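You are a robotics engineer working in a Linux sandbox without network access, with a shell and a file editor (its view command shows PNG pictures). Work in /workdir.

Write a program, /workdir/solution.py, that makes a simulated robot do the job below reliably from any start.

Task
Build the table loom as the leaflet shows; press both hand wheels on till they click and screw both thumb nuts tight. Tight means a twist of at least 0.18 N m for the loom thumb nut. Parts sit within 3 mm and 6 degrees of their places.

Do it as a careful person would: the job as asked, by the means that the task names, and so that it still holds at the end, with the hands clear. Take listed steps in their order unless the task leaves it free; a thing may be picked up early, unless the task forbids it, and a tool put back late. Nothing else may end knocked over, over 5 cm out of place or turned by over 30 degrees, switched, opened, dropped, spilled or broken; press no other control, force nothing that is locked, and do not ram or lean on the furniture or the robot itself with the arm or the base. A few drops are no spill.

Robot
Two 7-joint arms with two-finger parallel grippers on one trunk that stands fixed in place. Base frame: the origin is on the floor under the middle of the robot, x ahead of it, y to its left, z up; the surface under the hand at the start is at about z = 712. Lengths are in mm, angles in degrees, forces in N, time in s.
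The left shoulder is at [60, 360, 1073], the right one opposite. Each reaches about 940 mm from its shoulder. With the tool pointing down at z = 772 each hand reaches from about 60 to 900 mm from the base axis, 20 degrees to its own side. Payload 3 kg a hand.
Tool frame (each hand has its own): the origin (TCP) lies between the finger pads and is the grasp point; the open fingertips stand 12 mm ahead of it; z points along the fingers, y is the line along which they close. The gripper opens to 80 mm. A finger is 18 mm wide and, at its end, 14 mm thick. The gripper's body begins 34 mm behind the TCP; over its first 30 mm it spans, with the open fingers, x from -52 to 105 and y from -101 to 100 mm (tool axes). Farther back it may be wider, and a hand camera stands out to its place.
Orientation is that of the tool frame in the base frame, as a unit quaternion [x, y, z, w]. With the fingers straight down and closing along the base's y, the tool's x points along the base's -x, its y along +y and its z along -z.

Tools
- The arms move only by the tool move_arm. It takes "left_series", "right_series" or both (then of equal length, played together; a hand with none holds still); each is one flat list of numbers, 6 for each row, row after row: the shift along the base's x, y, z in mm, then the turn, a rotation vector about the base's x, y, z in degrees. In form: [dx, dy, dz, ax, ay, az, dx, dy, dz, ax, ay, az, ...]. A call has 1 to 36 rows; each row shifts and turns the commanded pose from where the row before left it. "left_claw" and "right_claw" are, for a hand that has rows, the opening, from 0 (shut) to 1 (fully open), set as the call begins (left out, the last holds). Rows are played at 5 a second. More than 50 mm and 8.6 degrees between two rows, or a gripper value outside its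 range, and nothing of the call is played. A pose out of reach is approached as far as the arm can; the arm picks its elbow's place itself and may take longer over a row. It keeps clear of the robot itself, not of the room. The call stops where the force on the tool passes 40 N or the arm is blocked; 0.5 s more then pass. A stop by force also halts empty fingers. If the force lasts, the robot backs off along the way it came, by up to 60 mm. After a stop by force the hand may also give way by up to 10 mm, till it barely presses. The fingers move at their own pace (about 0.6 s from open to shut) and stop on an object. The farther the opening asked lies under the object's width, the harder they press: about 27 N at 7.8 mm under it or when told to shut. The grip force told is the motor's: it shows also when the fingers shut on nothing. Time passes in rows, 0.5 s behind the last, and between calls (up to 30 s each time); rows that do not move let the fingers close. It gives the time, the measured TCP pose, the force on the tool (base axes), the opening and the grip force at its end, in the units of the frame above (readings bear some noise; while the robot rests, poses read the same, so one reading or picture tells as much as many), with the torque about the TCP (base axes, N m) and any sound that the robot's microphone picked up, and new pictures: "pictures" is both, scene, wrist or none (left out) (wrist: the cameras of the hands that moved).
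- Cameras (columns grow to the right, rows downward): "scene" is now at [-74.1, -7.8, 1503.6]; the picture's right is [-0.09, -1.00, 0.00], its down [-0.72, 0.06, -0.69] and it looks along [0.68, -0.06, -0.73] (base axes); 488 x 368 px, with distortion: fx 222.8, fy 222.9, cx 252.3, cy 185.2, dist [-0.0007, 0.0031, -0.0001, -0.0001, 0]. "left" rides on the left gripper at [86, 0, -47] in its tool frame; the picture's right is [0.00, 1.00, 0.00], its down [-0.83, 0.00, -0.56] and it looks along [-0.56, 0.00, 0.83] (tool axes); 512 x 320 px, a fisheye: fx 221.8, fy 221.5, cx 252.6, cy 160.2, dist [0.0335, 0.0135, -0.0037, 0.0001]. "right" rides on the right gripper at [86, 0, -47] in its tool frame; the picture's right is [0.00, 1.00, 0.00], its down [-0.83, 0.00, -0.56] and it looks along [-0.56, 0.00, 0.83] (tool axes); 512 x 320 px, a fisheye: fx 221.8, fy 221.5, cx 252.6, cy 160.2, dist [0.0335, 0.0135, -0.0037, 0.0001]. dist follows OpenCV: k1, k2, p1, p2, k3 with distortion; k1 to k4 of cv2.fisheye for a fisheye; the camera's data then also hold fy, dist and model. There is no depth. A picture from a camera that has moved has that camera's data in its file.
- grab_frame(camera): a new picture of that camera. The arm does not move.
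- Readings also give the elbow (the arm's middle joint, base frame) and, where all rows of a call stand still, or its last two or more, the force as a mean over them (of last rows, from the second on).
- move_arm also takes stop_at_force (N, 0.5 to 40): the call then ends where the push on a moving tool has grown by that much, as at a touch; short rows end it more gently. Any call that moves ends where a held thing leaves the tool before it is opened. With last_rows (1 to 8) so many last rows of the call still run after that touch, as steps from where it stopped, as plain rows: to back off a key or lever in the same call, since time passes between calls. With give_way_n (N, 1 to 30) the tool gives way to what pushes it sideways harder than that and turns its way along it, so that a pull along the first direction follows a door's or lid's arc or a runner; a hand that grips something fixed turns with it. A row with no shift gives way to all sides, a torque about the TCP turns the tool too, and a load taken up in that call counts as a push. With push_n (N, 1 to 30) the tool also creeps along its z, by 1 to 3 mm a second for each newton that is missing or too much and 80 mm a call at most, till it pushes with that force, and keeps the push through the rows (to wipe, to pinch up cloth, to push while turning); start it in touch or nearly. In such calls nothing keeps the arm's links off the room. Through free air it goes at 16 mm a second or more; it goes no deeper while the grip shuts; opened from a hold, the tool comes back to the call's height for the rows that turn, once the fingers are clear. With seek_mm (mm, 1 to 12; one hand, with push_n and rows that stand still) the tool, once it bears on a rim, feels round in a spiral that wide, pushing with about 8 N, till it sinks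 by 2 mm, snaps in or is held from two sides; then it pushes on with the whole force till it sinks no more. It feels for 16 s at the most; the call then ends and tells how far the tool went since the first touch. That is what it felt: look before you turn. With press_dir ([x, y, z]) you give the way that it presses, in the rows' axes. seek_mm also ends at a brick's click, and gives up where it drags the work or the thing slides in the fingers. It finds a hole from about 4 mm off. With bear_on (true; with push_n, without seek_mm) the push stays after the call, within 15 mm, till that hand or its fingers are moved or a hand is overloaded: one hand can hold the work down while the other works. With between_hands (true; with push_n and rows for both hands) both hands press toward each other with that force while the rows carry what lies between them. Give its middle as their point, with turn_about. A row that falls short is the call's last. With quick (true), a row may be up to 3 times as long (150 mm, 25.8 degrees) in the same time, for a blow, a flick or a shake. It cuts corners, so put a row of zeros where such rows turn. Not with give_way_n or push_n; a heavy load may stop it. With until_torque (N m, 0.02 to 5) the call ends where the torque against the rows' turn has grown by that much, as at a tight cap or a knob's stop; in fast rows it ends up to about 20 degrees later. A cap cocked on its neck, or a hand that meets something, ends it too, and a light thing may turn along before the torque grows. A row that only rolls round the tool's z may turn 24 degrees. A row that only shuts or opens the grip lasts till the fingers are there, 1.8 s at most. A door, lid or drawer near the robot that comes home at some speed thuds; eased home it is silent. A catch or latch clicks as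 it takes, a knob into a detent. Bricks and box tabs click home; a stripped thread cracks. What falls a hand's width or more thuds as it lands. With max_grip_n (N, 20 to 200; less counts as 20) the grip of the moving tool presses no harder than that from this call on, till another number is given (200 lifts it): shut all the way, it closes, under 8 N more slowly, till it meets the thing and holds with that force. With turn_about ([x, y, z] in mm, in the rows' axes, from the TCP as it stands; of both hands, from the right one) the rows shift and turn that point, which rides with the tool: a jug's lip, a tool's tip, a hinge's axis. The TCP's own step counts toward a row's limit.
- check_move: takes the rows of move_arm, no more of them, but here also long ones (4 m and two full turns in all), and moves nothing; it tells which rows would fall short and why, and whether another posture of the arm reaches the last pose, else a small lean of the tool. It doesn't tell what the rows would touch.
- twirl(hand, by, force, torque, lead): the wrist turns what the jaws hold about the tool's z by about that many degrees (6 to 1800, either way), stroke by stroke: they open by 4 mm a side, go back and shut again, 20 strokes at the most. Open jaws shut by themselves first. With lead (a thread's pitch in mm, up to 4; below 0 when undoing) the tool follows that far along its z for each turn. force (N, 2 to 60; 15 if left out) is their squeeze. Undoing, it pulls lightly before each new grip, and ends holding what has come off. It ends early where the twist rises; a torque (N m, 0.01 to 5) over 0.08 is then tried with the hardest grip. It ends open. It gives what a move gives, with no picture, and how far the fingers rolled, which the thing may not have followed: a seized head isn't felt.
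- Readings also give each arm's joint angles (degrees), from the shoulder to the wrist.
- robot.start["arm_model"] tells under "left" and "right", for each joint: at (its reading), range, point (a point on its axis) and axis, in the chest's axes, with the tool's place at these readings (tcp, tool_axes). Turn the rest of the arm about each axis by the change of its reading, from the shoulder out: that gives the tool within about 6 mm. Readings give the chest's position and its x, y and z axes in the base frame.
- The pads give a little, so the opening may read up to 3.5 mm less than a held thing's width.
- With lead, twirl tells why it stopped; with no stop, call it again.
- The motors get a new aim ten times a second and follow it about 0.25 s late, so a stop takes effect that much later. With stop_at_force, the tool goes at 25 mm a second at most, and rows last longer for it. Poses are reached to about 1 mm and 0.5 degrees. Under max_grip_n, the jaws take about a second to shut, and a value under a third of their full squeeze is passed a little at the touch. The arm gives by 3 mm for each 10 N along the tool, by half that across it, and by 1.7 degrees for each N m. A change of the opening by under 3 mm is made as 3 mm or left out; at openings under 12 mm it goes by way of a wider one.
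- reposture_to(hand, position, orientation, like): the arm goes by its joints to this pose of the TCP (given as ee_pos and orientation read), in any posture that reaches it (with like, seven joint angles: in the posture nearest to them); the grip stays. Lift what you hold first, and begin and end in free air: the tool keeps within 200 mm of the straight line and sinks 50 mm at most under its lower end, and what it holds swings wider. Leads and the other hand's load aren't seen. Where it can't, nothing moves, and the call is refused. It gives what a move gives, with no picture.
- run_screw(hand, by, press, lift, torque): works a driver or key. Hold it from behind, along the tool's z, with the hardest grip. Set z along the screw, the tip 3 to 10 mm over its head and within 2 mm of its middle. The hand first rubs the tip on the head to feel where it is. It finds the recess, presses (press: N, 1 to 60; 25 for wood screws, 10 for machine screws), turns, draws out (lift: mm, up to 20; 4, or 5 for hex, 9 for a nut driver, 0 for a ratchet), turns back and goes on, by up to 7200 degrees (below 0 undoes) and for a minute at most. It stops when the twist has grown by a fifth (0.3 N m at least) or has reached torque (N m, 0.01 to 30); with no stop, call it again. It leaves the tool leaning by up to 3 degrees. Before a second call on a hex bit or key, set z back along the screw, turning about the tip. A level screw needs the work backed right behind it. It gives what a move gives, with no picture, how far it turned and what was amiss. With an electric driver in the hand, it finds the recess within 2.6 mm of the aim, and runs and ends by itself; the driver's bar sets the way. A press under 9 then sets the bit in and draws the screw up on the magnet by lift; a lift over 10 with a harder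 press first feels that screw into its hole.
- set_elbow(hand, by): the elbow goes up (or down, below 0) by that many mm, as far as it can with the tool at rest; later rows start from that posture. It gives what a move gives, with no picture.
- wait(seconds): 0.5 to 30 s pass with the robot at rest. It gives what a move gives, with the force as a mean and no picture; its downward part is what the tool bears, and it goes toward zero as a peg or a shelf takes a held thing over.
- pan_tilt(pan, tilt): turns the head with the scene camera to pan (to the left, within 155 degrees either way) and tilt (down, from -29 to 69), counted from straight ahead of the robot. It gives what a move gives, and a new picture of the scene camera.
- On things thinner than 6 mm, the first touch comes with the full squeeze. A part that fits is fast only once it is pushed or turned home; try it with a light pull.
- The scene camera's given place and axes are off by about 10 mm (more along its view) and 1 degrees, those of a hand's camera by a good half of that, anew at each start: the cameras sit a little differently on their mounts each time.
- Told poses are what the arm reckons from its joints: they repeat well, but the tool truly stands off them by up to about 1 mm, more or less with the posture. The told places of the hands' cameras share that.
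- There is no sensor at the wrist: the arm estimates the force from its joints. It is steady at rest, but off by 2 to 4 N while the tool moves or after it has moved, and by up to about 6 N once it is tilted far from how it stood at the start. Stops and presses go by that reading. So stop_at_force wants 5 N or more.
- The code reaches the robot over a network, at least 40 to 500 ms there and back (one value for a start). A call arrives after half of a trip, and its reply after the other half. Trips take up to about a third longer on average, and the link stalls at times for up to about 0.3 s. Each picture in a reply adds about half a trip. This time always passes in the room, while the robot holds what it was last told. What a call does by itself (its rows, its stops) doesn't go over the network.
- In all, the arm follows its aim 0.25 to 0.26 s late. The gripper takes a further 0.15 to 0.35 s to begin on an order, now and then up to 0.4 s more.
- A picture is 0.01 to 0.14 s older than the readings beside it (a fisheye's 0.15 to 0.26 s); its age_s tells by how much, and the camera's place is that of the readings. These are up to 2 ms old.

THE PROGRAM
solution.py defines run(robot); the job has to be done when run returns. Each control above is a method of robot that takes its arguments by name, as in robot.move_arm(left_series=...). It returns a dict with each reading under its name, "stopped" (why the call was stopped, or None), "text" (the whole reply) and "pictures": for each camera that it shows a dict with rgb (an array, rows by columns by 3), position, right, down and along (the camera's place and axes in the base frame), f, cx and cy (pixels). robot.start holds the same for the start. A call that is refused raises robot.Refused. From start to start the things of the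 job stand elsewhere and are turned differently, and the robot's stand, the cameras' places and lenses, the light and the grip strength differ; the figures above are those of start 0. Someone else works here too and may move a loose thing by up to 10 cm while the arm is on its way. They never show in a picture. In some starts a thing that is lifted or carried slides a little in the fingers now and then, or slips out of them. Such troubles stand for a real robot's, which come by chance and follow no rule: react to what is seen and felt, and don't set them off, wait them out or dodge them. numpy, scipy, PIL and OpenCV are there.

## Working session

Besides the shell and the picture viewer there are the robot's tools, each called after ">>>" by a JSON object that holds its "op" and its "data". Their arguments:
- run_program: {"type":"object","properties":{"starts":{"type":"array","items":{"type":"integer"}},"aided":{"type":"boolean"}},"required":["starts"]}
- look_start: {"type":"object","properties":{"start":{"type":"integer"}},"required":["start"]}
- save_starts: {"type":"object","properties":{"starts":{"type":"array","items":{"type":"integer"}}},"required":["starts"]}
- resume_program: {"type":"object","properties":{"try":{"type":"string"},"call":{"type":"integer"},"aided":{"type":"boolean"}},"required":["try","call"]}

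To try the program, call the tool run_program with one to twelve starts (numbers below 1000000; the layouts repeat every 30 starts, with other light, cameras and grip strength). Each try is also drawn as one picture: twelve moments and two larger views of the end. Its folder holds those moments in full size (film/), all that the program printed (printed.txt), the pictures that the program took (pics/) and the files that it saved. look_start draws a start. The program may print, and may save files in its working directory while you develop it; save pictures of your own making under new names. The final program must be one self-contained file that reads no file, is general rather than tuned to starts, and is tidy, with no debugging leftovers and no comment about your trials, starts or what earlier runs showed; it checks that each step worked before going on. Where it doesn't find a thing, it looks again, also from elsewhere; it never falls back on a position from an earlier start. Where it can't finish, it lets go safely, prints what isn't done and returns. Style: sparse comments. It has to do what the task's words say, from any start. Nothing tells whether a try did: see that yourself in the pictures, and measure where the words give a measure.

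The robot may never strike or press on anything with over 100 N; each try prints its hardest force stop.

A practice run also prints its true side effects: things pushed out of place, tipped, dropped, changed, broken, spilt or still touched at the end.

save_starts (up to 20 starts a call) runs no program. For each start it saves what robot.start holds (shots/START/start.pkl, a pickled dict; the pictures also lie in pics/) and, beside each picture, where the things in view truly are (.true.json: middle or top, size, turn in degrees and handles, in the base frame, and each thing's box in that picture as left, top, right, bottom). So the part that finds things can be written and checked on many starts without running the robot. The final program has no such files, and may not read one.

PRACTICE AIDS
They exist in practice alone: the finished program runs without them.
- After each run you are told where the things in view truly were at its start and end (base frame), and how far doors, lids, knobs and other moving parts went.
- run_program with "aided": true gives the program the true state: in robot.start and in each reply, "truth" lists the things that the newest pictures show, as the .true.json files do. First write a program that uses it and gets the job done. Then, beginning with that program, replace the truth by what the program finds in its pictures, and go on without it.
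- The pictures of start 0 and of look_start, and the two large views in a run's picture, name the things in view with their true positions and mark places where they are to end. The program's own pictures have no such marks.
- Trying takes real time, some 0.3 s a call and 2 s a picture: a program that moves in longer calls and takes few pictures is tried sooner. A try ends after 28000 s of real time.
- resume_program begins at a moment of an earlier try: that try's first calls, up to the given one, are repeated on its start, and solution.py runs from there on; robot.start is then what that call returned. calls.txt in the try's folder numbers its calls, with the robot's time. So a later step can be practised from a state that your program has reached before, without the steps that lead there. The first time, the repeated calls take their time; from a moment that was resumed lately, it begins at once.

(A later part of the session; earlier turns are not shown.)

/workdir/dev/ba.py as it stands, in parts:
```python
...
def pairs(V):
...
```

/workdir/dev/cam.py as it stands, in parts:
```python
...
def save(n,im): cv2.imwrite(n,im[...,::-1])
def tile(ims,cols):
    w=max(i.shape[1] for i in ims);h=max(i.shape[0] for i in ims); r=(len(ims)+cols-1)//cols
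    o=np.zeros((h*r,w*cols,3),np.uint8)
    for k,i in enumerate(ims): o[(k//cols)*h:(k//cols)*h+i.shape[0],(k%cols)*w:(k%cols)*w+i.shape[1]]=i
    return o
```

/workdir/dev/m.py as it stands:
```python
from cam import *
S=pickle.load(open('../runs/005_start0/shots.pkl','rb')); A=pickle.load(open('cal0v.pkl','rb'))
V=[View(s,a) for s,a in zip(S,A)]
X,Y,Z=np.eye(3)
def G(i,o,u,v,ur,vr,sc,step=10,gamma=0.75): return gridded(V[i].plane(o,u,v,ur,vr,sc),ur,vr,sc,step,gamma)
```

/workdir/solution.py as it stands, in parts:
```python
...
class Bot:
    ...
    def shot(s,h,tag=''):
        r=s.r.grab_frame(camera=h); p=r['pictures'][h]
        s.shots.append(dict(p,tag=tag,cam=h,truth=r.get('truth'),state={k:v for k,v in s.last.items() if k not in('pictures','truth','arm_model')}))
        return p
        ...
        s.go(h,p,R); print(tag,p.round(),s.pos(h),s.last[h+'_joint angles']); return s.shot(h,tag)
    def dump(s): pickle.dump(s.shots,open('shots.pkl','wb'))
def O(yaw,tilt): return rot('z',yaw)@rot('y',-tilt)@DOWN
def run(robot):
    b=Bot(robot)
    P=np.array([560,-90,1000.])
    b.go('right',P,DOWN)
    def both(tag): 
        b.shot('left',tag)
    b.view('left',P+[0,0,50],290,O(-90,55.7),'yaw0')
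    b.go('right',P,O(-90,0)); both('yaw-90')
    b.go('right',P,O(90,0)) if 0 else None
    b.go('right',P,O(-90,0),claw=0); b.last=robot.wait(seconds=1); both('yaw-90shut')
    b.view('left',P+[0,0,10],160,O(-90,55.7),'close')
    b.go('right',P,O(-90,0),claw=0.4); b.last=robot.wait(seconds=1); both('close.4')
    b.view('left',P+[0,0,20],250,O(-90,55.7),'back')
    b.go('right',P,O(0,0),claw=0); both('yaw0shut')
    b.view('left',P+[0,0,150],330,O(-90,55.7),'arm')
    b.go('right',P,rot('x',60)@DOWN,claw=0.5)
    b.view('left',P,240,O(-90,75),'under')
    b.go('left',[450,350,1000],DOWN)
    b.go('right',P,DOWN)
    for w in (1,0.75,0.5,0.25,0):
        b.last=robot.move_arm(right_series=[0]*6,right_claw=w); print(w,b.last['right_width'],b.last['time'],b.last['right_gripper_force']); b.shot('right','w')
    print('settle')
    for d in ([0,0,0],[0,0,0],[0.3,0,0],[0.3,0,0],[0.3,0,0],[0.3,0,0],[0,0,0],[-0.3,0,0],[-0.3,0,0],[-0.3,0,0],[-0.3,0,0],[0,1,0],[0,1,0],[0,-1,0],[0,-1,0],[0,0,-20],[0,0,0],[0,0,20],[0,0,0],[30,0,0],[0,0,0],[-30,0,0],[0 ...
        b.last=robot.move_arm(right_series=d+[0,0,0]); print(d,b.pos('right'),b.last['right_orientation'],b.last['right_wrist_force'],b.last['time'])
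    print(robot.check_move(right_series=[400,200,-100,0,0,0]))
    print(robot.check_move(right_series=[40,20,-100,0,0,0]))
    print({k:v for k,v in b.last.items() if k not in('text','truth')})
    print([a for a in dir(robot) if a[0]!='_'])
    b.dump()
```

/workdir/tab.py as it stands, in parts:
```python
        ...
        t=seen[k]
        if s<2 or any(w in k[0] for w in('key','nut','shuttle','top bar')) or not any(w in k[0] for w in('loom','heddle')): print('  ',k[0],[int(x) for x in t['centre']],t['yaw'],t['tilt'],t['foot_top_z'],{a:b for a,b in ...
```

View /workdir/tmp/a.png

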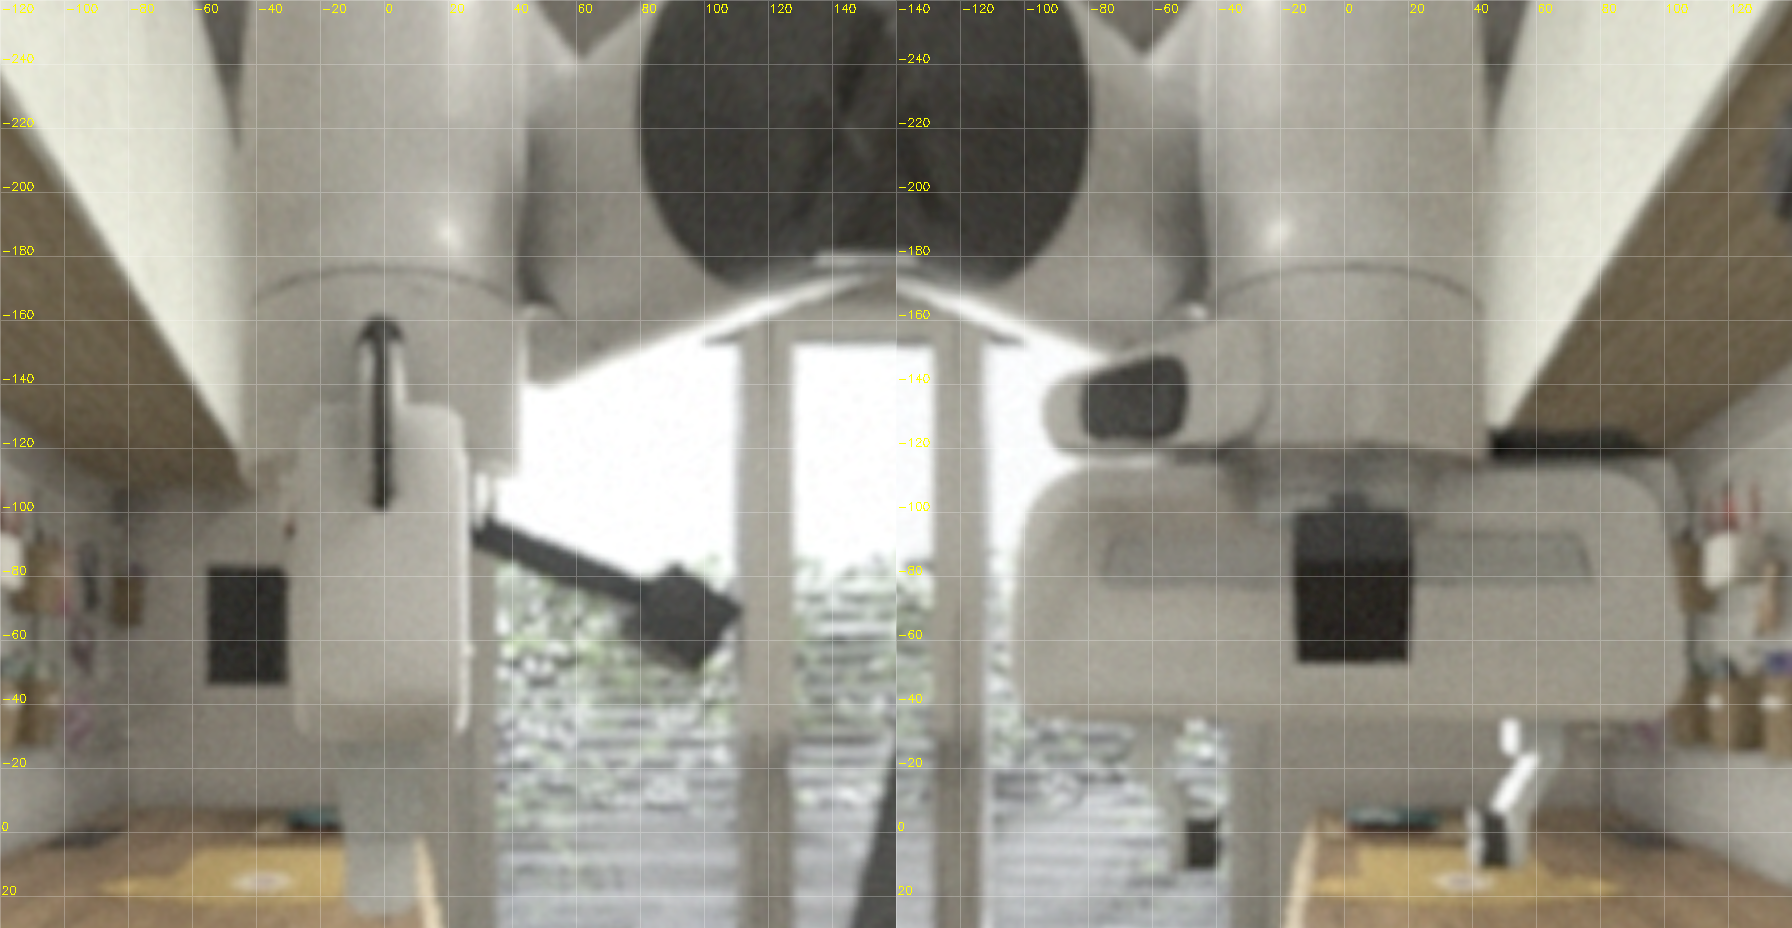

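View /workdir/tmp/b.png

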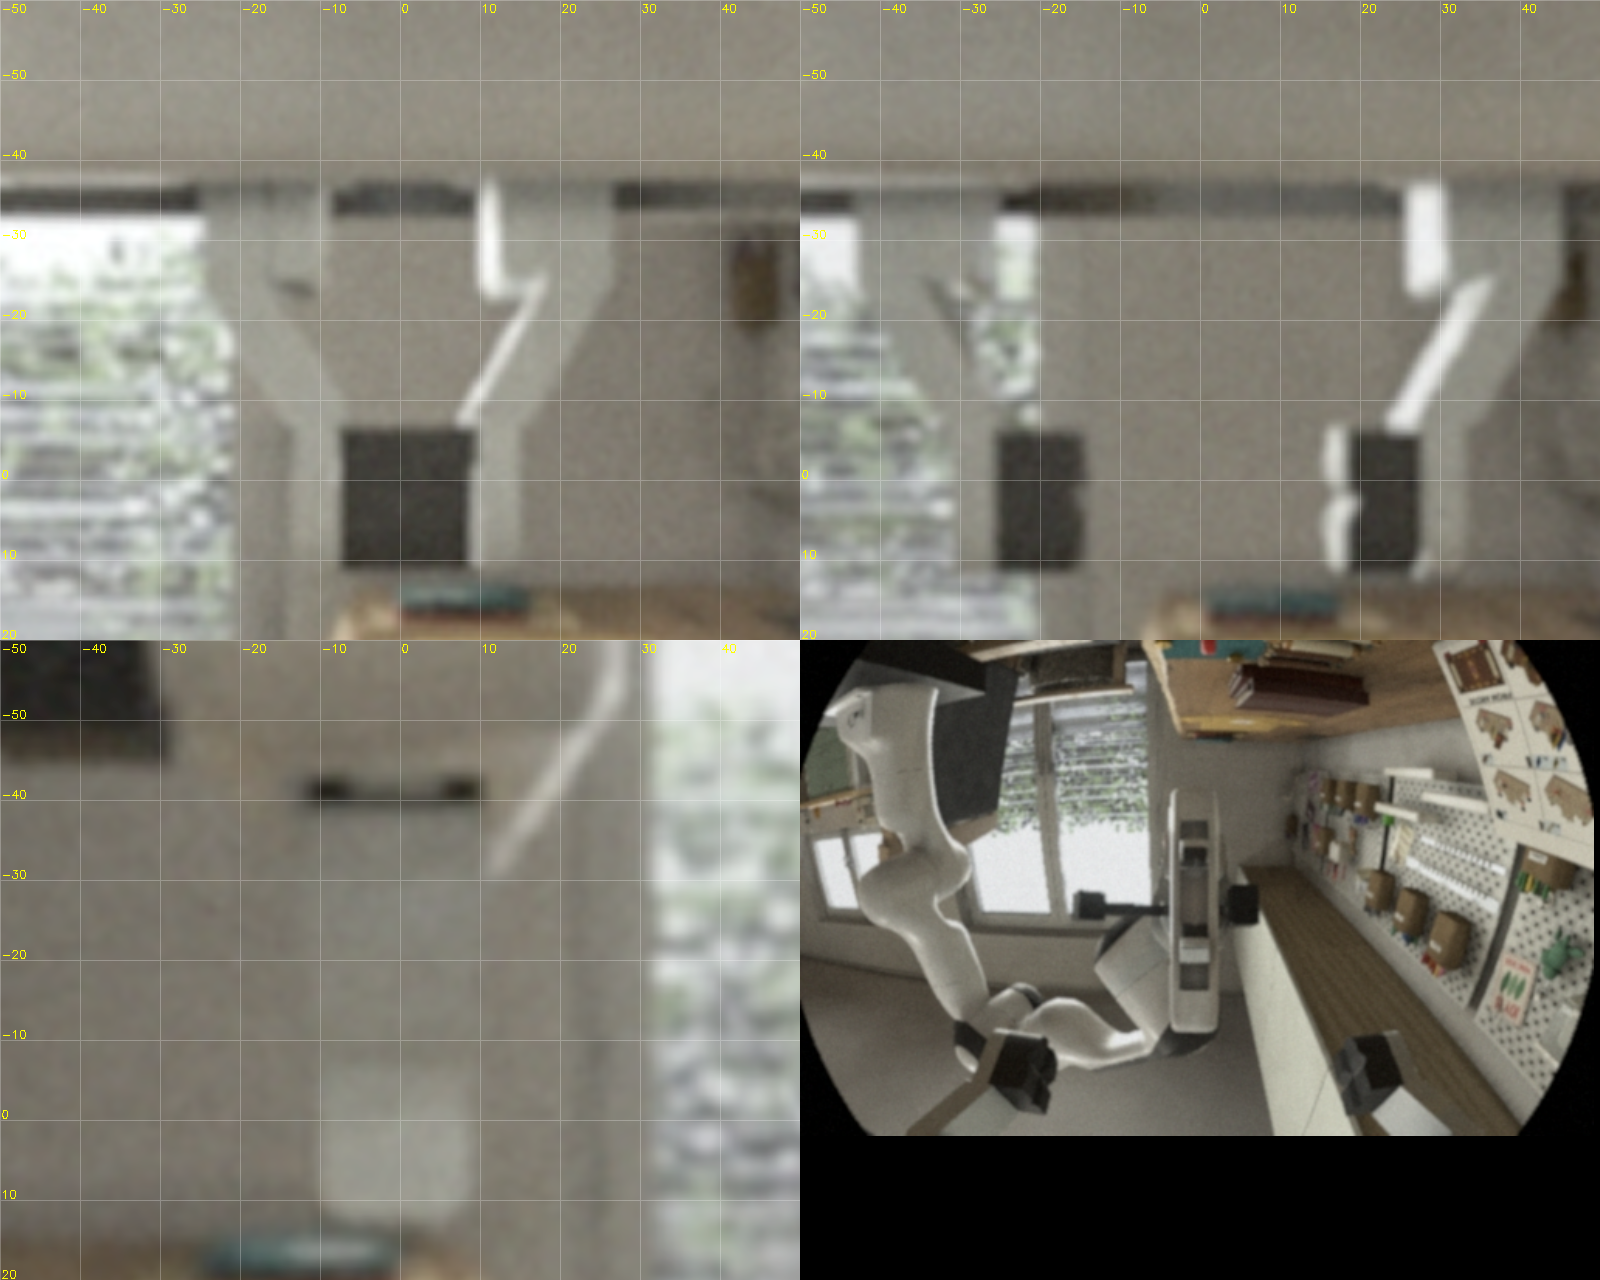

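```bash
mkdir -p /workdir/src; cd /workdir/src; cat > a_geom.py <<'E'
"""Builds the table loom. Lengths are in mm, angles in degrees, poses are 4 x 4 matrices."""
import itertools

import cv2
import numpy as np
from scipy.optimize import least_squares
from scipy.spatial import ConvexHull
from scipy.spatial.transform import Rotation

X, Y, Z = np.eye(3)


# ---------------------------------------------------------------- geometry

def shift(*v):
    T = np.eye(4)
    T[:3, 3] = v[0] if len(v) == 1 else v
    return T


def turn(axis, deg=1.0):
    T = np.eye(4)
    T[:3, :3] = Rotation.from_rotvec(np.radians(deg) * np.asarray(axis, float)).as_matrix()
    return T


def inv(T):
    out = np.eye(4)
    out[:3, :3] = T[:3, :3].T
    out[:3, 3] = -T[:3, :3].T @ T[:3, 3]
    return out


def apply(T, points):
    return np.asarray(points, float) @ T[:3, :3].T + T[:3, 3]


def small(v):
    """The pose for a shift and a rotation vector."""
    return shift(v[:3]) @ turn(v[3:6])


def rotvec(R):
    return np.degrees(Rotation.from_matrix(R[:3, :3]).as_rotvec())


def step(A, B):
    """Shift and turn, in base axes, that lead from pose A to pose B."""
    return np.r_[B[:3, 3] - A[:3, 3], rotvec(B[:3, :3] @ A[:3, :3].T)]


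def stepped(A, v):
    B = turn(v[3:6]) @ A
    B[:3, 3] = A[:3, 3] + v[:3]
    return B


def norm(v):
    return np.linalg.norm(v, axis=-1)


def unit(v):
    return v / (norm(v)[..., None] + 1e-12)


def angle(a, b):
    return np.degrees(np.arccos(np.clip(unit(a) @ unit(b), -1, 1)))


def heading(v):
    return np.degrees(np.arctan2(v[1], v[0]))


def swing(a, b):
    """The shortest turn that takes direction a to direction b."""
    return turn(unit(np.cross(a, b)), angle(a, b))


DOWN = turn(Y, 180)


def tool(position, yaw=0.0, lean=0.0):
    """Fingers down, the camera facing `yaw`, then leant so that the fingers point that way."""
    return shift(position) @ turn(Z, yaw) @ turn(Y, -lean) @ DOWN


def span(r):
    return (-r, r) if np.isscalar(r) else r


def box(x, y, z):
    return np.array(list(itertools.product(span(x), span(y), span(z))), float)


def lathe(axis, *rings, at=(0, 0, 0), n=24):
    """A convex body of revolution from (height, radius) pairs."""
    a = (np.arange(n) + 0.5) * 2 * np.pi / n
    points = np.vstack([np.c_[np.full(n, h), r * np.cos(a), r * np.sin(a)] for h, r in rings])
    return np.roll(points, axis, 1) + at


def mirrored(pieces, axis):
    return pieces + [p * np.where(np.arange(3) == axis, -1, 1) for p in pieces]


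class Boxes:
    """Oriented boxes, for clearance checks."""

    def __init__(self, centre, axes, half):
        self.centre, self.axes, self.half = centre, axes, half

    @staticmethod
    def around(pieces):
        lo, hi = np.array([p.min(0) for p in pieces]), np.array([p.max(0) for p in pieces])
        return Boxes((lo + hi) / 2, np.tile(np.eye(3), (len(lo), 1, 1)), (hi - lo) / 2)

    @staticmethod
    def join(groups):
        return Boxes(*(np.concatenate([getattr(g, k) for g in groups]) for k in ("centre", "axes", "half")))

    def at(self, T):
        return Boxes(apply(T, self.centre), T[:3, :3] @ self.axes, self.half)

    def gaps(self, other, limit=30.0):
        """For each box a lower bound of its distance to the other group, below 0 where they overlap."""
        reach_a = (np.abs(self.axes) @ self.half[..., None])[..., 0]
        reach_b = (np.abs(other.axes) @ other.half[..., None])[..., 0]
        apart = np.abs(self.centre[:, None] - other.centre) - reach_a[:, None] - reach_b
        i, j = np.nonzero(apart.max(2) < limit)
        out = np.full(len(self.centre), limit)
        if len(i):
            A, B = self.axes[i].transpose(0, 2, 1), other.axes[j].transpose(0, 2, 1)
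            mixed = np.cross(A[:, :, None], B[:, None]).reshape(-1, 9, 3)
            ways = np.concatenate([A, B, np.where(norm(mixed)[..., None] > 1e-3, unit(mixed), A[:, :1])], 1)
            gap = (np.abs(ways @ (self.centre[i] - other.centre[j])[..., None])
                   - np.abs(ways @ self.axes[i]) @ self.half[i][..., None]
                   - np.abs(ways @ other.axes[j]) @ other.half[j][..., None])
            np.minimum.at(out, i, gap[..., 0].max(1))
        return out


class Shape:
    """A union of convex pieces, with points along its edges for fitting it to pictures."""

    def __init__(self, pieces, pitch=2.0, marks=()):
        self.pieces = pieces
        self.boxes = Boxes.around(pieces)
        self.corners = np.vstack(pieces)
        self.middle = (self.corners.min(0) + self.corners.max(0)) / 2
        self.radius = norm(self.corners - self.middle).max()
        hulls = [ConvexHull(p) for p in pieces]
        self.planes = [np.unique(h.equations.round(5), axis=0) for h in hulls]
        rows = []
        for k, hull in enumerate(hulls):
            own = []
            for f, g in ((f, g) for f, around in enumerate(hull.neighbors) for g in around if g > f):
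                n1, n2 = hull.equations[[f, g], :3]
                if n1 @ n2 < 0.9999:
                    a, b = hull.points[np.intersect1d(hull.simplices[f], hull.simplices[g])]
                    own += self.sample(a, b, n1, n2, pitch)
            p, _, n1, n2 = np.array(own).transpose(1, 0, 2)
            buried = self.contains(p + 0.2 * n1 - 0.1 * n2, k) | self.contains(p + 0.2 * n2 - 0.1 * n1, k)
            rows += list(itertools.compress(own, ~buried))
        for outline, normal in marks:
            for a, b in zip(outline, np.roll(outline, 1, 0)):
                rows += self.sample(a, b, normal, normal, pitch)
        self.point, self.tangent, self.n1, self.n2 = np.array(rows).transpose(1, 0, 2)
        bend = (self.n1 * self.n2).sum(1)
        self.sharp = (bend < 0.75) | (bend > 0.9999)

    @staticmethod
    def sample(a, b, n1, n2, pitch):
        n = max(1, round(norm(b - a) / pitch))
        return [(a + (b - a) * (i + 0.5) / n, unit(b - a), n1, n2) for i in range(n)]

    def contains(self, points, but=None):
        inside = np.zeros(len(points), bool)
        for k, planes in enumerate(self.planes):
            if k != but:
                inside |= (points @ planes[:, :3].T + planes[:, 3]).max(1) < 0
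        return inside

    def hides(self, eye, points, grow=-0.15):
        """Which of the points (in the shape's frame) it hides from the eye."""
        ray = points - eye
        t = np.clip(ray @ (self.middle - eye) / (ray * ray).sum(1), 0, 1)
        near = np.nonzero(norm(eye + ray * t[:, None] - self.middle) < self.radius + max(grow, 0) + 1)[0]
        hidden = np.zeros(len(points), bool)
        for planes in self.planes if len(near) else ():
            rate = ray[near] @ planes[:, :3].T
            rate[np.abs(rate) < 1e-9] = 1e-9
            t = (grow - planes[:, :3] @ eye - planes[:, 3]) / rate
            enter = np.maximum(np.where(rate < 0, t, 0).max(1), 0)
            hidden[near] |= enter < np.minimum(np.where(rate > 0, t, 1).min(1), 1)
        return hidden

E
cat > c_arm.py <<'E'

# ---------------------------------------------------------------- arms

class Trouble(Exception):
    """A step did not work out."""


class Chain:
    """Kinematics of one arm, for judging which poses it reaches with ease."""

    def __init__(self, model, chest):
        self.at = np.array(model["at"])
        self.low, self.high = np.array(model["range"]).T
        self.point = apply(chest, model["point"])
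        self.axis = unit(np.array(model["axis"]) @ chest[:3, :3].T)
        tip = shift(model["tcp"])
        tip[:3, :3] = Rotation.from_matrix(np.array(model["tool_axes"]).T).as_matrix()
        self.tip = chest @ tip
        self.sense = np.sign(self.axis[0, 2])

    def forward(self, q):
        R, p = np.tile(np.eye(3), (len(q), 1, 1)), np.zeros((len(q), 3))
        points, axes = [], []
        for point, axis, a in zip(self.point, self.axis, np.radians(q - self.at).T):
            points.append(R @ point + p)
            axes.append(R @ axis)
            K = np.cross(np.eye(3), axis)
            R = R @ (np.eye(3) + np.sin(a)[:, None, None] * K + (1 - np.cos(a))[:, None, None] * (K @ K))
            p = points[-1] - R @ point
        tcp = R @ self.tip[:3, 3] + p
        points, axes = np.stack(points, 1), np.stack(axes, 1)
        jacobian = np.concatenate([np.cross(axes, tcp[:, None] - points) / 300, axes], 2).transpose(0, 2, 1)
        return R @ self.tip[:3, :3], tcp, jacobian

    def split(self, T):
        """A tool pose as its lean from the vertical and its yaw within the wrist's travel."""
        lean = swing(-Z, T[:3, 2])
        bearing = heading(T[:3, 3] - self.point[0])
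        roll = self.sense * (bearing - heading(-(inv(lean) @ T)[:3, 0]))
        middle = (self.low[6] + self.high[6]) / 2
        roll = (roll - middle + 180) % 360 - 180 + middle
        return rotvec(lean), bearing - self.sense * roll, roll

    def solve(self, poses):
        """Joint angles for each pose, and how many degrees they keep from any limit (below 0: out of reach)."""
        poses = np.array(poses)
        q = np.array([[self.sense * heading(T[:3, 3] - self.point[0]), 30, 0, 105, 0, 45, self.split(T)[2]]
                      for T in poses])
        rest = q.copy()
        for k in range(40):
            R, p, J = self.forward(q)
            miss = np.c_[(poses[:, :3, 3] - p) / 300,
                         Rotation.from_matrix(poses[:, :3, :3] @ R.transpose(0, 2, 1)).as_rotvec()]
            ease = 0.5 * (np.clip(q, self.low + 18, self.high - 18) - q) + (rest - q) * [0, 0, .08, 0, .08, 0, 0]
            ease = np.radians(ease)[..., None] * (k < 32)
            Jt = J.transpose(0, 2, 1)
            dq = np.degrees(ease + Jt @ np.linalg.solve(J @ Jt + 0.002 * np.eye(6), miss[..., None] - J @ ease))[..., 0]
            q = np.clip(q + dq / np.maximum(1, np.abs(dq).max(1, keepdims=True) / 20), self.low, self.high)
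            q[:, 3] = np.maximum(q[:, 3], STRAIGHT_ELBOW)
        room = np.minimum(q - self.low, self.high - q)
        room[:, 3] = np.minimum(room[:, 3], (q[:, 3] - STRAIGHT_ELBOW) / 2)
        return q, np.where(norm(miss) < 0.005, room.min(1), -1.0)


STRAIGHT_ELBOW = 27.0


class Arm:
    def __init__(self, link, name):
        self.link, self.name = link, name
        chest = shift(link.state["chest position"])
        chest[:3, :3] = np.array(link.state["chest axes"]).T
        self.chain = Chain(link.state["arm_model"][name], chest)
        self.aim = self.pose

    def reading(self, key):
        return np.array(self.link.state[f"{self.name}_{key}"], float)

    @property
    def pose(self):
        T = shift(self.reading("ee_pos"))
        T[:3, :3] = Rotation.from_quat(self.reading("orientation")).as_matrix()
        return T

    @property
    def width(self):
        return float(self.reading("width"))

    @property
    def force(self):
        return self.reading("wrist_force")

    def play(self, poses, opening=None, **options):
        """Leads the aim through the poses; gives why it stopped, if it did."""
        if opening is not None:
            options[f"{self.name}_claw"] = float(np.clip(opening / 80, 0, 1))
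        for k in range(0, len(poses), 36):
            leg = poses[k:k + 36]
            rows = [step(a, b) for a, b in zip([self.aim] + leg, leg)]
            options[f"{self.name}_series"] = [round(float(v), 4) for v in np.ravel(rows)]
            reply = self.link.call("move_arm", **options)
            self.aim = leg[-1]
            if reply["stopped"] or "push_n" in options or "give_way_n" in options:
                self.aim = self.pose
                return reply["stopped"]
        return None

    def line(self, A, B, pace=45.0):
        (lean_a, yaw_a, _), (lean_b, yaw_b, _) = self.chain.split(A), self.chain.split(B)
        sweep = norm(lean_b - lean_a) + abs(yaw_b - yaw_a)
        n = max(1, int(np.ceil(max(norm(B[:3, 3] - A[:3, 3]) / pace, sweep / 8.4))))
        return [shift(A[:3, 3] + t * (B - A)[:3, 3]) @ turn(lean_a + t * (lean_b - lean_a))
                @ turn(Z, yaw_a + t * (yaw_b - yaw_a)) @ DOWN for t in np.arange(1, n + 1) / n]

    def go(self, *goals, pace=45.0, rest=0, **options):
        poses = [T for A, B in zip((self.aim,) + goals, goals) for T in self.line(A, B, pace)]
        return self.play(poses + poses[-1:] * rest, **options)

    def settle(self, goal, within=0.35):
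        """Trims the aim until the measured pose is the goal."""
        for _ in range(4):
            miss = step(self.pose, goal)
            if norm(miss[:3]) < within and norm(miss[3:]) < 0.6 * within:
                break
            self.play([stepped(self.aim, 0.8 * miss)])

    def grip(self, opening, **options):
        self.play([self.aim], opening, **options)
        return self.width


class Link:
    """The robot, with its newest readings."""

    def __init__(self, robot):
        self.robot = robot
        self.state = dict(robot.start)

    def call(self, control, **arguments):
        reply = getattr(self.robot, control)(**arguments)
        self.state.update(reply)
        return reply

E
cd ../dev; cat > t2.py <<'E'
exec(open('../src/a_geom.py').read()); exec(open('../src/c_arm.py').read())
import pickle,time
np.set_printoptions(precision=0,suppress=True,linewidth=150)
class R: start=pickle.load(open('../shots/0/start.pkl','rb'))
L=Link(R); A={h:Arm(L,h) for h in('left','right')}
print(A['right'].chain.solve([tool([562.4,-309.8,802.6],0,25),A['right'].pose]))
for h,p,yaw in [('left',[665,235,825],0),('left',[655,-110,830],-90),('left',[775,-110,830],-90),('left',[655,-210,830],-90),('right',[665,175,825],0),('right',[665,235,825],0),('right',[775,-110,830],90),('right',[775,-110,830],-90),('right',[775,-10,790],90),('right',[775,-10,790],0),('right',[740,115,790],90),('right',[740,115,790],0),('right',[740,60,790],0),('left',[715,-94,830],0),('left',[715,-194,830],0),('right',[637,-10,763],180),('right',[580,-284,738],180),('right',[580,-384,738],180),('right',[580,-284,738],0),('right',[852,13,730],0),('left',[852,13,730],0),('right',[852,-131,730],0),('right',[834,-571,730],0)]:
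    t=time.time();q,m=A[h].chain.solve([tool(p,yaw,l) for l in(-45,-30,-20,-10,0,10,20,30,45)]); print(h,p,yaw,m,round(time.time()-t,2))
E
python3 t2.py
```

```text
(array([[ 14.,  25.,  -7., 148.,   2., -18.,   7.],
       [ 12.,  10.,  -0., 112.,  -0.,  58.,  12.]]), array([15., 42.]))
left [665, 235, 825] 0 [13. 27. 33. 38. 42. 46. 38. 23.  1.] 0.02
left [655, -110, 830] -90 [-1. -1.  2. 15. 21. 25. 28. 30. 32.] 0.02
left [775, -110, 830] -90 [-1. -1. -1. -1. -1. -1. -1. -1.  9.] 0.02
left [655, -210, 830] -90 [-1. -1. -1. -1. -1.  7. 15. 19. 23.] 0.02
right [665, 175, 825] 0 [-1. -1. -1. -1. -1. 15. 20. 24. 27.] 0.02
right [665, 235, 825] 0 [-1. -1. -1. -1. -1. -1.  4. 13. 17.] 0.02
right [775, -110, 830] 90 [-1.  7. 14. 18. 21. 23. 25. 26. 26.] 0.02
right [775, -110, 830] -90 [26. 26. 24. 17. 13.  9.  6.  3. -1.] 0.02
right [775, -10, 790] 90 [-1. -1. -1. -1.  8. 14. 17. 19. 20.] 0.02
right [775, -10, 790] 0 [-1. -1. -1. -1.  8. 18. 24. 27. 30.] 0.02
right [740, 115, 790] 90 [-1. -1. -1. -1. -1. -1.  8. 13. 16.] 0.02
right [740, 115, 790] 0 [-1. -1. -1. -1. -1.  2. 14. 19. 23.] 0.02
right [740, 60, 790] 0 [-1. -1. -1. -1.  6. 17. 22. 26. 29.] 0.02
left [715, -94, 830] 0 [-1. -1. -1. -1.  9. 18. 24. 27. 30.] 0.02
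left [715, -194, 830] 0 [-1. -1. -1. -1. -1. -1. -1. 11. 17.] 0.02
right [637, -10, 763] 180 [19. 32. 40. 38. 34. 30. 24. 16. -1.] 0.02
right [580, -284, 738] 180 [-1.  3. 19. 34. 37. 36. 35. 34. 30.] 0.02
right [580, -384, 738] 180 [-1.  2. 18. 26. 26. 27. 27. 27. 27.] 0.02
right [580, -284, 738] 0 [30. 39. 43. 47. 45. 35. 19.  3. -1.] 0.02
right [852, 13, 730] 0 [-1. -1. -1. -1. -1. -1. -1. -1.  2.] 0.02
left [852, 13, 730] 0 [-1. -1. -1. -1. -1. -1. -1. -1. 10.] 0.02
right [852, -131, 730] 0 [-1. -1. -1. -1. -1.  0. 14. 19. 22.] 0.02
right [834, -571, 730] 0 [-1. -1. -1. -1. -1. 14. 20. 24. 23.] 0.02
```

```bash
cd /workdir; cat > dev/x0.py <<'E'
import pickle
np.set_printoptions(precision=1,suppress=True,linewidth=150)
class Ex:
    def __init__(s,robot):
        s.L=Link(robot); s.l=Arm(s.L,'left'); s.r=Arm(s.L,'right'); s.shots=[]
    def shot(s,a,tag,names=()):
        r=s.L.call('grab_frame',camera=a.name); p=r['pictures'][a.name]
        s.shots.append(dict(p,tag=tag,cam=a.name,truth=r.get('truth'),state={k:v for k,v in s.L.state.items() if k not in('pictures','truth','arm_model')}))
        pickle.dump(s.shots,open('shots.pkl','wb'))
        for t in r.get('truth') or []:
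            if any(n in t['name'] for n in names): print('   T',t['name'],t['centre'],t['yaw'],t['tilt'],t['foot_top_z'])
    def rep(s,a,tag):
        extra=[l for l in s.L.state['text'].split('\n') if not l.startswith(('time','left_','right_','chest','head','left joints','right joints'))]
        print(tag,a.pose[:3,3],'F',a.force,'M',a.reading('ft_torque').tolist(),'w',a.width,a.reading('gripper_force'),'t',s.L.state['time'],extra)
    def over(s,a,T,z=930,**k):
        up=a.aim.copy(); up[2,3]=max(z,up[2,3]); o=T.copy(); o[2,3]=z
        st=a.go(up,o,T,**k)
        if st: s.rep(a,'STOP')
    def pick(s,a,G,op,tag):
        s.over(a,shift(0,0,40)@G,opening=op); a.go(G,pace=15); a.settle(G); s.rep(a,tag+' at'); a.grip(0); s.rep(a,tag+' shut')
        a.go(shift(0,0,30)@G,pace=10); s.rep(a,tag+' lifted')
    def place(s,a,G,h,tag,op,names=(),z=960,F=8):
        s.over(a,shift(0,0,h)@G,z); a.settle(shift(0,0,h)@G); s.rep(a,tag+' over'); s.shot(a,tag+' over',names)
        a.go(shift(0,0,-h-4)@a.aim,pace=3,stop_at_force=F); s.rep(a,tag+' down'); print('    miss',step(G,a.pose))
        a.grip(op); a.go(shift(0,0,60)@a.aim,pace=20); s.shot(a,tag+' done',names)
E
cat > dev/x1.py <<'E'
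def run(robot):
    e=Ex(robot); l,r=e.l,e.r
    LO=shift(715,-110,732)
    r.go(tool([500,-420,1000]))
    g=tool([0,0,92],0,0)
    e.pick(l,shift(665,235,728)@g,35,'side1')
    e.place(l,LO@shift(-60,0,0)@turn(Z,-90)@g,16,'side1',35,['side'],1000)
    e.over(l,tool([450,400,1000]),1000)
    g=tool([0,0,92],0,15)
    e.pick(r,shift(665,175,728)@g,35,'side2')
    e.place(r,LO@shift(60,0,0)@turn(Z,90)@g,16,'side2',35,['side'],1000)
    for y0,y1 in((-285,100),(-345,-100)):
        g=tool([0,0,4],0,0)
        e.pick(r,shift(735,y0,731)@g,45,'beam')
        e.place(r,LO@shift(0,y1,31)@g,32,'beam',40,['beam'])
    e.over(r,tool([620,-110,900]))
    e.shot(r,'end',['side','beam'])
E
cat src/a_geom.py src/c_arm.py dev/x0.py dev/x1.py > solution.py
```

```text
(no output)
```

>>> {"op": "run_program", "data": {"starts": [22], "aided": true}}

```text
start 22: the program ran to its end; ended at 114 s after 71 calls; force stops 0; side effects: none; picture: runs/007_start22/film.png
truly, at the start (base frame, mm): loom side middle [665.0, 235.0, 784.0], turned 0.0 degrees; loom side middle [665.0, 175.0, 784.0], turned 0.0 degrees; loom beam middle [727.0, -285.0, 731.0], turned -90.0 degrees; loom rod middle [735.0, -405.0, 726.0], turned -90.0 degrees; blue heddle middle [740.0, 115.0, 757.0], turned -90.0 degrees; loom beam middle [727.0, -345.0, 731.0], turned -90.0 degrees; loom rod middle [735.0, -455.0, 726.0], turned -90.0 degrees; yellow heddle middle [740.0, 60.0, 757.0], turned -90.0 degrees; bearing key middle [514.0, 191.0, 731.0], turned 138.0 degrees; bearing key middle [511.0, 139.0, 731.0], turned -61.0 degrees; bearing key middle [606.0, -14.0, 731.0], turned -21.0 degrees; bearing key middle [630.0, 95.0, 731.0], turned -146.0 degrees; loom top bar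 middle [543.0, -80.0, 731.0], turned 0.0 degrees; loom shuttle middle [575.0, -210.0, 726.0], turned -90.0 degrees; loom hand wheel middle [580.0, -284.0, 738.0], turned -90.0 degrees; loom thumb nut middle [523.0, -458.0, 724.0], turned 155.0 degrees
truly, at the end (base frame, mm): loom side middle [655.0, -110.0, 788.0], turned -90.0 degrees; loom side middle [775.0, -111.0, 788.0], turned 90.0 degrees; loom beam middle [708.0, -10.0, 762.0], turned -90.0 degrees; loom rod middle [735.0, -405.0, 726.0], turned -90.0 degrees; blue heddle middle [740.0, 115.0, 757.0], turned -90.0 degrees; loom beam middle [708.0, -210.0, 762.0], turned -90.0 degrees; loom rod middle [735.0, -455.0, 726.0], turned -90.0 degrees; yellow heddle middle [740.0, 60.0, 757.0], turned -90.0 degrees; bearing key middle [514.0, 191.0, 731.0], turned 138.0 degrees; bearing key middle [511.0, 139.0, 731.0], turned -61.0 degrees; bearing key middle [606.0, -14.0, 731.0], turned -21.0 degrees; bearing key middle [630.0, 95.0, 731.0], turned -146.0 degrees; loom top bar middle [543.0, -80.0, 731.0], turned 0.0 degrees; loom shuttle middle [575.0, -210.0, 726.0], turned -90.0 degrees; loom hand wheel middle [580.0, -284.0, 738.0], turned -90.0 degrees; loom thumb nut middle [523.0, -458.0, 724.0], turned 155.0 degrees
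.4 849.5] F [ 0.   0.2 -0.4] M [-0.07, -0.08, -0.11] w 12.0 43.4 t 42.0 []
side2 over [ 775.1 -110.4  840.1] F [ 0.  -0.3 -0.9] M [-0.03, -0.06, -0.16] w 12.0 42.6 t 51.2 []
   T loom side [655.0, -110.0, 788.0] -90.0 0 [722.0, 855.0]
   T loom side [775.0, -111.0, 804.0] 90.0 0 [738.0, 871.0]
side2 down [ 775.4 -109.7  824.1] F [ 0.  -0.5  1.7] M [0.04, -0.01, -0.19] w 12.0 43.2 t 54.0 ["stopped in row 7 (right hand): the force on the tool changed by as much as was asked; the commanded pose now lies on the row's line, as far along as the tool got"]
    miss [ 0.4  0.3  0.1 -0.   0.   0. ]
   T loom side [655.0, -110.0, 788.0] -90.0 0 [722.0, 855.0]
   T loom side [775.0, -111.0, 788.0] 90.0 0 [722.0, 855.0]
beam at [ 735.6 -285.7  734.8] F [-0.2  1.  -0.2] M [-0.14, -0.09, -0.09] w 45.1 0.2 t 67.3 []
beam shut [ 735.7 -285.7  735. ] F [-0.5  1.  -0.1] M [-0.08, -0.1, -0.06] w 23.9 43.7 t 69.2 []
beam lifted [ 734.6 -285.7  764.1] F [-0.7 -1.3  0.8] M [0.07, -0.04, -0.07] w 23.9 42.7 t 70.6 []
beam over [714.9  -9.9 798.4] F [-0.3 -0.4  0.3] M [-0.03, -0.18, -0.12] w 23.9 43.0 t 78.5 []
   T loom beam [707.0, -10.0, 794.0] -90.0 90 [781.0, 808.0]
   T loom beam [727.0, -345.0, 731.0] -90.0 90 [717.0, 744.0]
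beam down [715.5 -10.1 765.9] F [-0.3 -0.1  5.8] M [-0.13, 0.19, -0.11] w 23.9 43.3 t 82.2 []
    miss [ 0.5 -0.1 -1.1 -0.1  0.2 -0. ]
   T loom beam [708.0, -10.0, 762.0] -90.0 90 [748.0, 776.0]
   T loom beam [727.0, -345.0, 731.0] -90.0 90 [717.0, 744.0]
beam at [ 735.4 -344.6  734.6] F [ 1.  -1.1  0.3] M [0.11, 0.1, -0.13] w 45.1 0.1 t 95.2 []
beam shut [ 735.3 -345.1  734.9] F [ 0.7 -0.4  1.2] M [0.02, 0.11, -0.12] w 23.9 42.9 t 96.5 []
beam lifted [ 734.2 -345.2  764.3] F [-0.3  0.2 -0.1] M [-0.16, -0.06, -0.15] w 23.9 42.9 t 97.9 []
beam over [ 715.2 -210.2  798.9] F [-0.8  0.5 -0.3] M [-0.11, -0.14, -0.15] w 23.9 42.6 t 103.3 []
   T loom beam [708.0, -10.0, 762.0] -90.0 90 [748.0, 776.0]
   T loom beam [707.0, -210.0, 795.0] -90.0 90 [782.0, 808.0]
beam down [ 715.9 -210.4  765.8] F [-1.8  0.   6.6] M [-0.07, 0.25, -0.1] w 23.9 43.5 t 106.9 []
    miss [ 0.9 -0.4 -1.2  0.1  0.  -0.1]
   T loom beam [708.0, -10.0, 762.0] -90.0 90 [747.0, 776.0]
   T loom beam [708.0, -210.0, 762.0] -90.0 90 [748.0, 776.0]
   T loom side [655.0, -110.0, 788.0] -90.0 0 [722.0, 855.0]
   T loom side [775.0, -111.0, 788.0] 90.0 0 [722.0, 855.0]
   T loom beam [708.0, -10.0, 762.0] -90.0 90 [747.0, 776.0]
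   T loom beam [708.0, -210.0, 762.0] -90.0 90 [748.0, 776.0]
```

```bash
cd /workdir; cat $(ls -d runs/* | tail -1)/printed.txt | head -40
```

```text
side1 at [665.  235.  820.3] F [ 0.1 -1.   0.8] M [0.17, 0.07, -0.05] w 35.2 0.1 t 6.6 []
side1 shut [664.9 235.  820. ] F [-0.1 -1.1  0.7] M [0.12, -0.04, 0.01] w 12.0 43.1 t 8.2 []
side1 lifted [664.8 235.4 850.4] F [-1.1 -0.6 -2.1] M [0.08, -0.01, -0.2] w 12.0 43.3 t 9.8 []
side1 over [ 655.1 -110.2  840.3] F [-0.4 -0.7  0. ] M [0.11, -0.04, -0.09] w 12.0 42.8 t 18.5 []
   T loom side [655.0, -110.0, 804.0] -90.0 0 [738.0, 871.0]
   T loom side [665.0, 175.0, 784.0] 0.0 0 [718.0, 851.0]
side1 down [ 655.2 -110.   824.4] F [0.3 0.9 1.7] M [-0.23, 0.0, -0.07] w 12.0 43.3 t 21.3 ["stopped in row 7 (left hand): the force on the tool changed by as much as was asked; the commanded pose now lies on the row's line, as far along as the tool got"]
    miss [0.2 0.  0.4 0.  0.  0.2]
   T loom side [655.0, -110.0, 788.0] -90.0 0 [722.0, 855.0]
   T loom side [665.0, 175.0, 784.0] 0.0 0 [718.0, 851.0]
side2 at [665.5 175.7 819.9] F [-1.5 -1.2  1. ] M [0.09, -0.23, -0.12] w 35.0 0.0 t 39.1 []
side2 shut [665.5 175.7 820.2] F [-1.7 -1.2  1.1] M [0.11, -0.32, -0.13] w 12.0 43.2 t 40.4 []
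side2 lifted [664.9 175.4 849.5] F [ 0.   0.2 -0.4] M [-0.07, -0.08, -0.11] w 12.0 43.4 t 42.0 []
side2 over [ 775.1 -110.4  840.1] F [ 0.  -0.3 -0.9] M [-0.03, -0.06, -0.16] w 12.0 42.6 t 51.2 []
   T loom side [655.0, -110.0, 788.0] -90.0 0 [722.0, 855.0]
   T loom side [775.0, -111.0, 804.0] 90.0 0 [738.0, 871.0]
side2 down [ 775.4 -109.7  824.1] F [ 0.  -0.5  1.7] M [0.04, -0.01, -0.19] w 12.0 43.2 t 54.0 ["stopped in row 7 (right hand): the force on the tool changed by as much as was asked; the commanded pose now lies on the row's line, as far along as the tool got"]
    miss [ 0.4  0.3  0.1 -0.   0.   0. ]
   T loom side [655.0, -110.0, 788.0] -90.0 0 [722.0, 855.0]
   T loom side [775.0, -111.0, 788.0] 90.0 0 [722.0, 855.0]
beam at [ 735.6 -285.7  734.8] F [-0.2  1.  -0.2] M [-0.14, -0.09, -0.09] w 45.1 0.2 t 67.3 []
beam shut [ 735.7 -285.7  735. ] F [-0.5  1.  -0.1] M [-0.08, -0.1, -0.06] w 23.9 43.7 t 69.2 []
beam lifted [ 734.6 -285.7  764.1] F [-0.7 -1.3  0.8] M [0.07, -0.04, -0.07] w 23.9 42.7 t 70.6 []
beam over [714.9  -9.9 798.4] F [-0.3 -0.4  0.3] M [-0.03, -0.18, -0.12] w 23.9 43.0 t 78.5 []
   T loom beam [707.0, -10.0, 794.0] -90.0 90 [781.0, 808.0]
   T loom beam [727.0, -345.0, 731.0] -90.0 90 [717.0, 744.0]
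beam down [715.5 -10.1 765.9] F [-0.3 -0.1  5.8] M [-0.13, 0.19, -0.11] w 23.9 43.3 t 82.2 []
    miss [ 0.5 -0.1 -1.1 -0.1  0.2 -0. ]
   T loom beam [708.0, -10.0, 762.0] -90.0 90 [748.0, 776.0]
   T loom beam [727.0, -345.0, 731.0] -90.0 90 [717.0, 744.0]
beam at [ 735.4 -344.6  734.6] F [ 1.  -1.1  0.3] M [0.11, 0.1, -0.13] w 45.1 0.1 t 95.2 []
beam shut [ 735.3 -345.1  734.9] F [ 0.7 -0.4  1.2] M [0.02, 0.11, -0.12] w 23.9 42.9 t 96.5 []
beam lifted [ 734.2 -345.2  764.3] F [-0.3  0.2 -0.1] M [-0.16, -0.06, -0.15] w 23.9 42.9 t 97.9 []
beam over [ 715.2 -210.2  798.9] F [-0.8  0.5 -0.3] M [-0.11, -0.14, -0.15] w 23.9 42.6 t 103.3 []
   T loom beam [708.0, -10.0, 762.0] -90.0 90 [748.0, 776.0]
   T loom beam [707.0, -210.0, 795.0] -90.0 90 [782.0, 808.0]
beam down [ 715.9 -210.4  765.8] F [-1.8  0.   6.6] M [-0.07, 0.25, -0.1] w 23.9 43.5 t 106.9 []
    miss [ 0.9 -0.4 -1.2  0.1  0.  -0.1]
   T loom beam [708.0, -10.0, 762.0] -90.0 90 [747.0, 776.0]
   T loom beam [708.0, -210.0, 762.0] -90.0 90 [748.0, 776.0]
```

```bash
cd /workdir; cat > dev/x2.py <<'E'
def run(robot):
    robot.start.setdefault('arm_model',pickle.load(open('/workdir/shots/22/start.pkl','rb'))['arm_model']) if 0 else None
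    print(list(robot.start))
    e=Ex(robot); l,r=e.l,e.r
    LO=shift(715,-110,732)
    g=tool([0,0,8],0,10)
    e.pick(r,shift(606,-14,731)@turn(Z,-21)@g,36,'key')
    e.place(r,LO@shift(-60,-100,51)@turn(Z,90)@g,20,'key',30,['key'])
    e.over(r,tool([500,-420,950]))
    for p,yaw,sx in (((514,191,731),-42,-60),((511,139,731),-61,60)):
        g=tool([0,0,8],0,10 if sx<0 else 20)
        e.pick(l,shift(p)@turn(Z,yaw)@g,36,'key')
        e.place(l,LO@shift(sx+1.2,100,51)@turn(Z,-90)@g,20,'key',30,['key'])
    e.over(l,tool([450,400,1000]),1000)
    for y0,y1 in((-284,-100),(-336,100)):
        g=tool([0,0,3],0,10)
        e.pick(r,shift(580,y0,738)@g,52,'wheel')
        G=LO@shift(-83,y1,30)@turn(X,-np.sign(y1)*28)@g
        P=shift(-18,0,0)@G
        e.over(r,P); r.settle(P); e.rep(r,'wheel before'); e.shot(r,'wheel before',['wheel','beam'])
        r.go(shift(24,0,0)@r.aim,pace=3,stop_at_force=7); e.rep(r,'wheel touch'); e.shot(r,'wheel touch',['wheel','beam','side'])
        for k in range(12):
            r.go(shift(1,0,0)@r.aim); e.rep(r,'wheel push')
            if r.force[0]<-26: break
        e.shot(r,'wheel pushed',['wheel','beam','side'])
        r.go(shift(-3,0,0)@r.aim); e.rep(r,'wheel back')
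        r.grip(52); r.go(shift(-25,0,0)@r.aim); r.go(shift(0,0,60)@r.aim); e.shot(r,'wheel done',['wheel','beam','side'])
E
cat src/a_geom.py src/c_arm.py dev/x0.py dev/x2.py > solution.py; cd dev; python3 -c "
from m import *
save('../tmp/a.png',tile([G(36,[0,0,738],Y,X,(-250,-380),(620,540),7),G(33,[499,-250,732],[0.643,0.766,0],[0.766,-0.643,0],(-65,65),(-40,40),7),G(34,[499-8,-250+7,724],[0.643,0.766,0],Z,(-65,65),(40,-40),7),G(32,[517,-80,718],-Y,Z,(-50,80),(50,-30),7)],2))"; tail -3 ../runs/007_start22/calls.txt
```

```text
69 110.4 s grab_frame
70 113.0 s move_arm
71 113.3 s grab_frame
```

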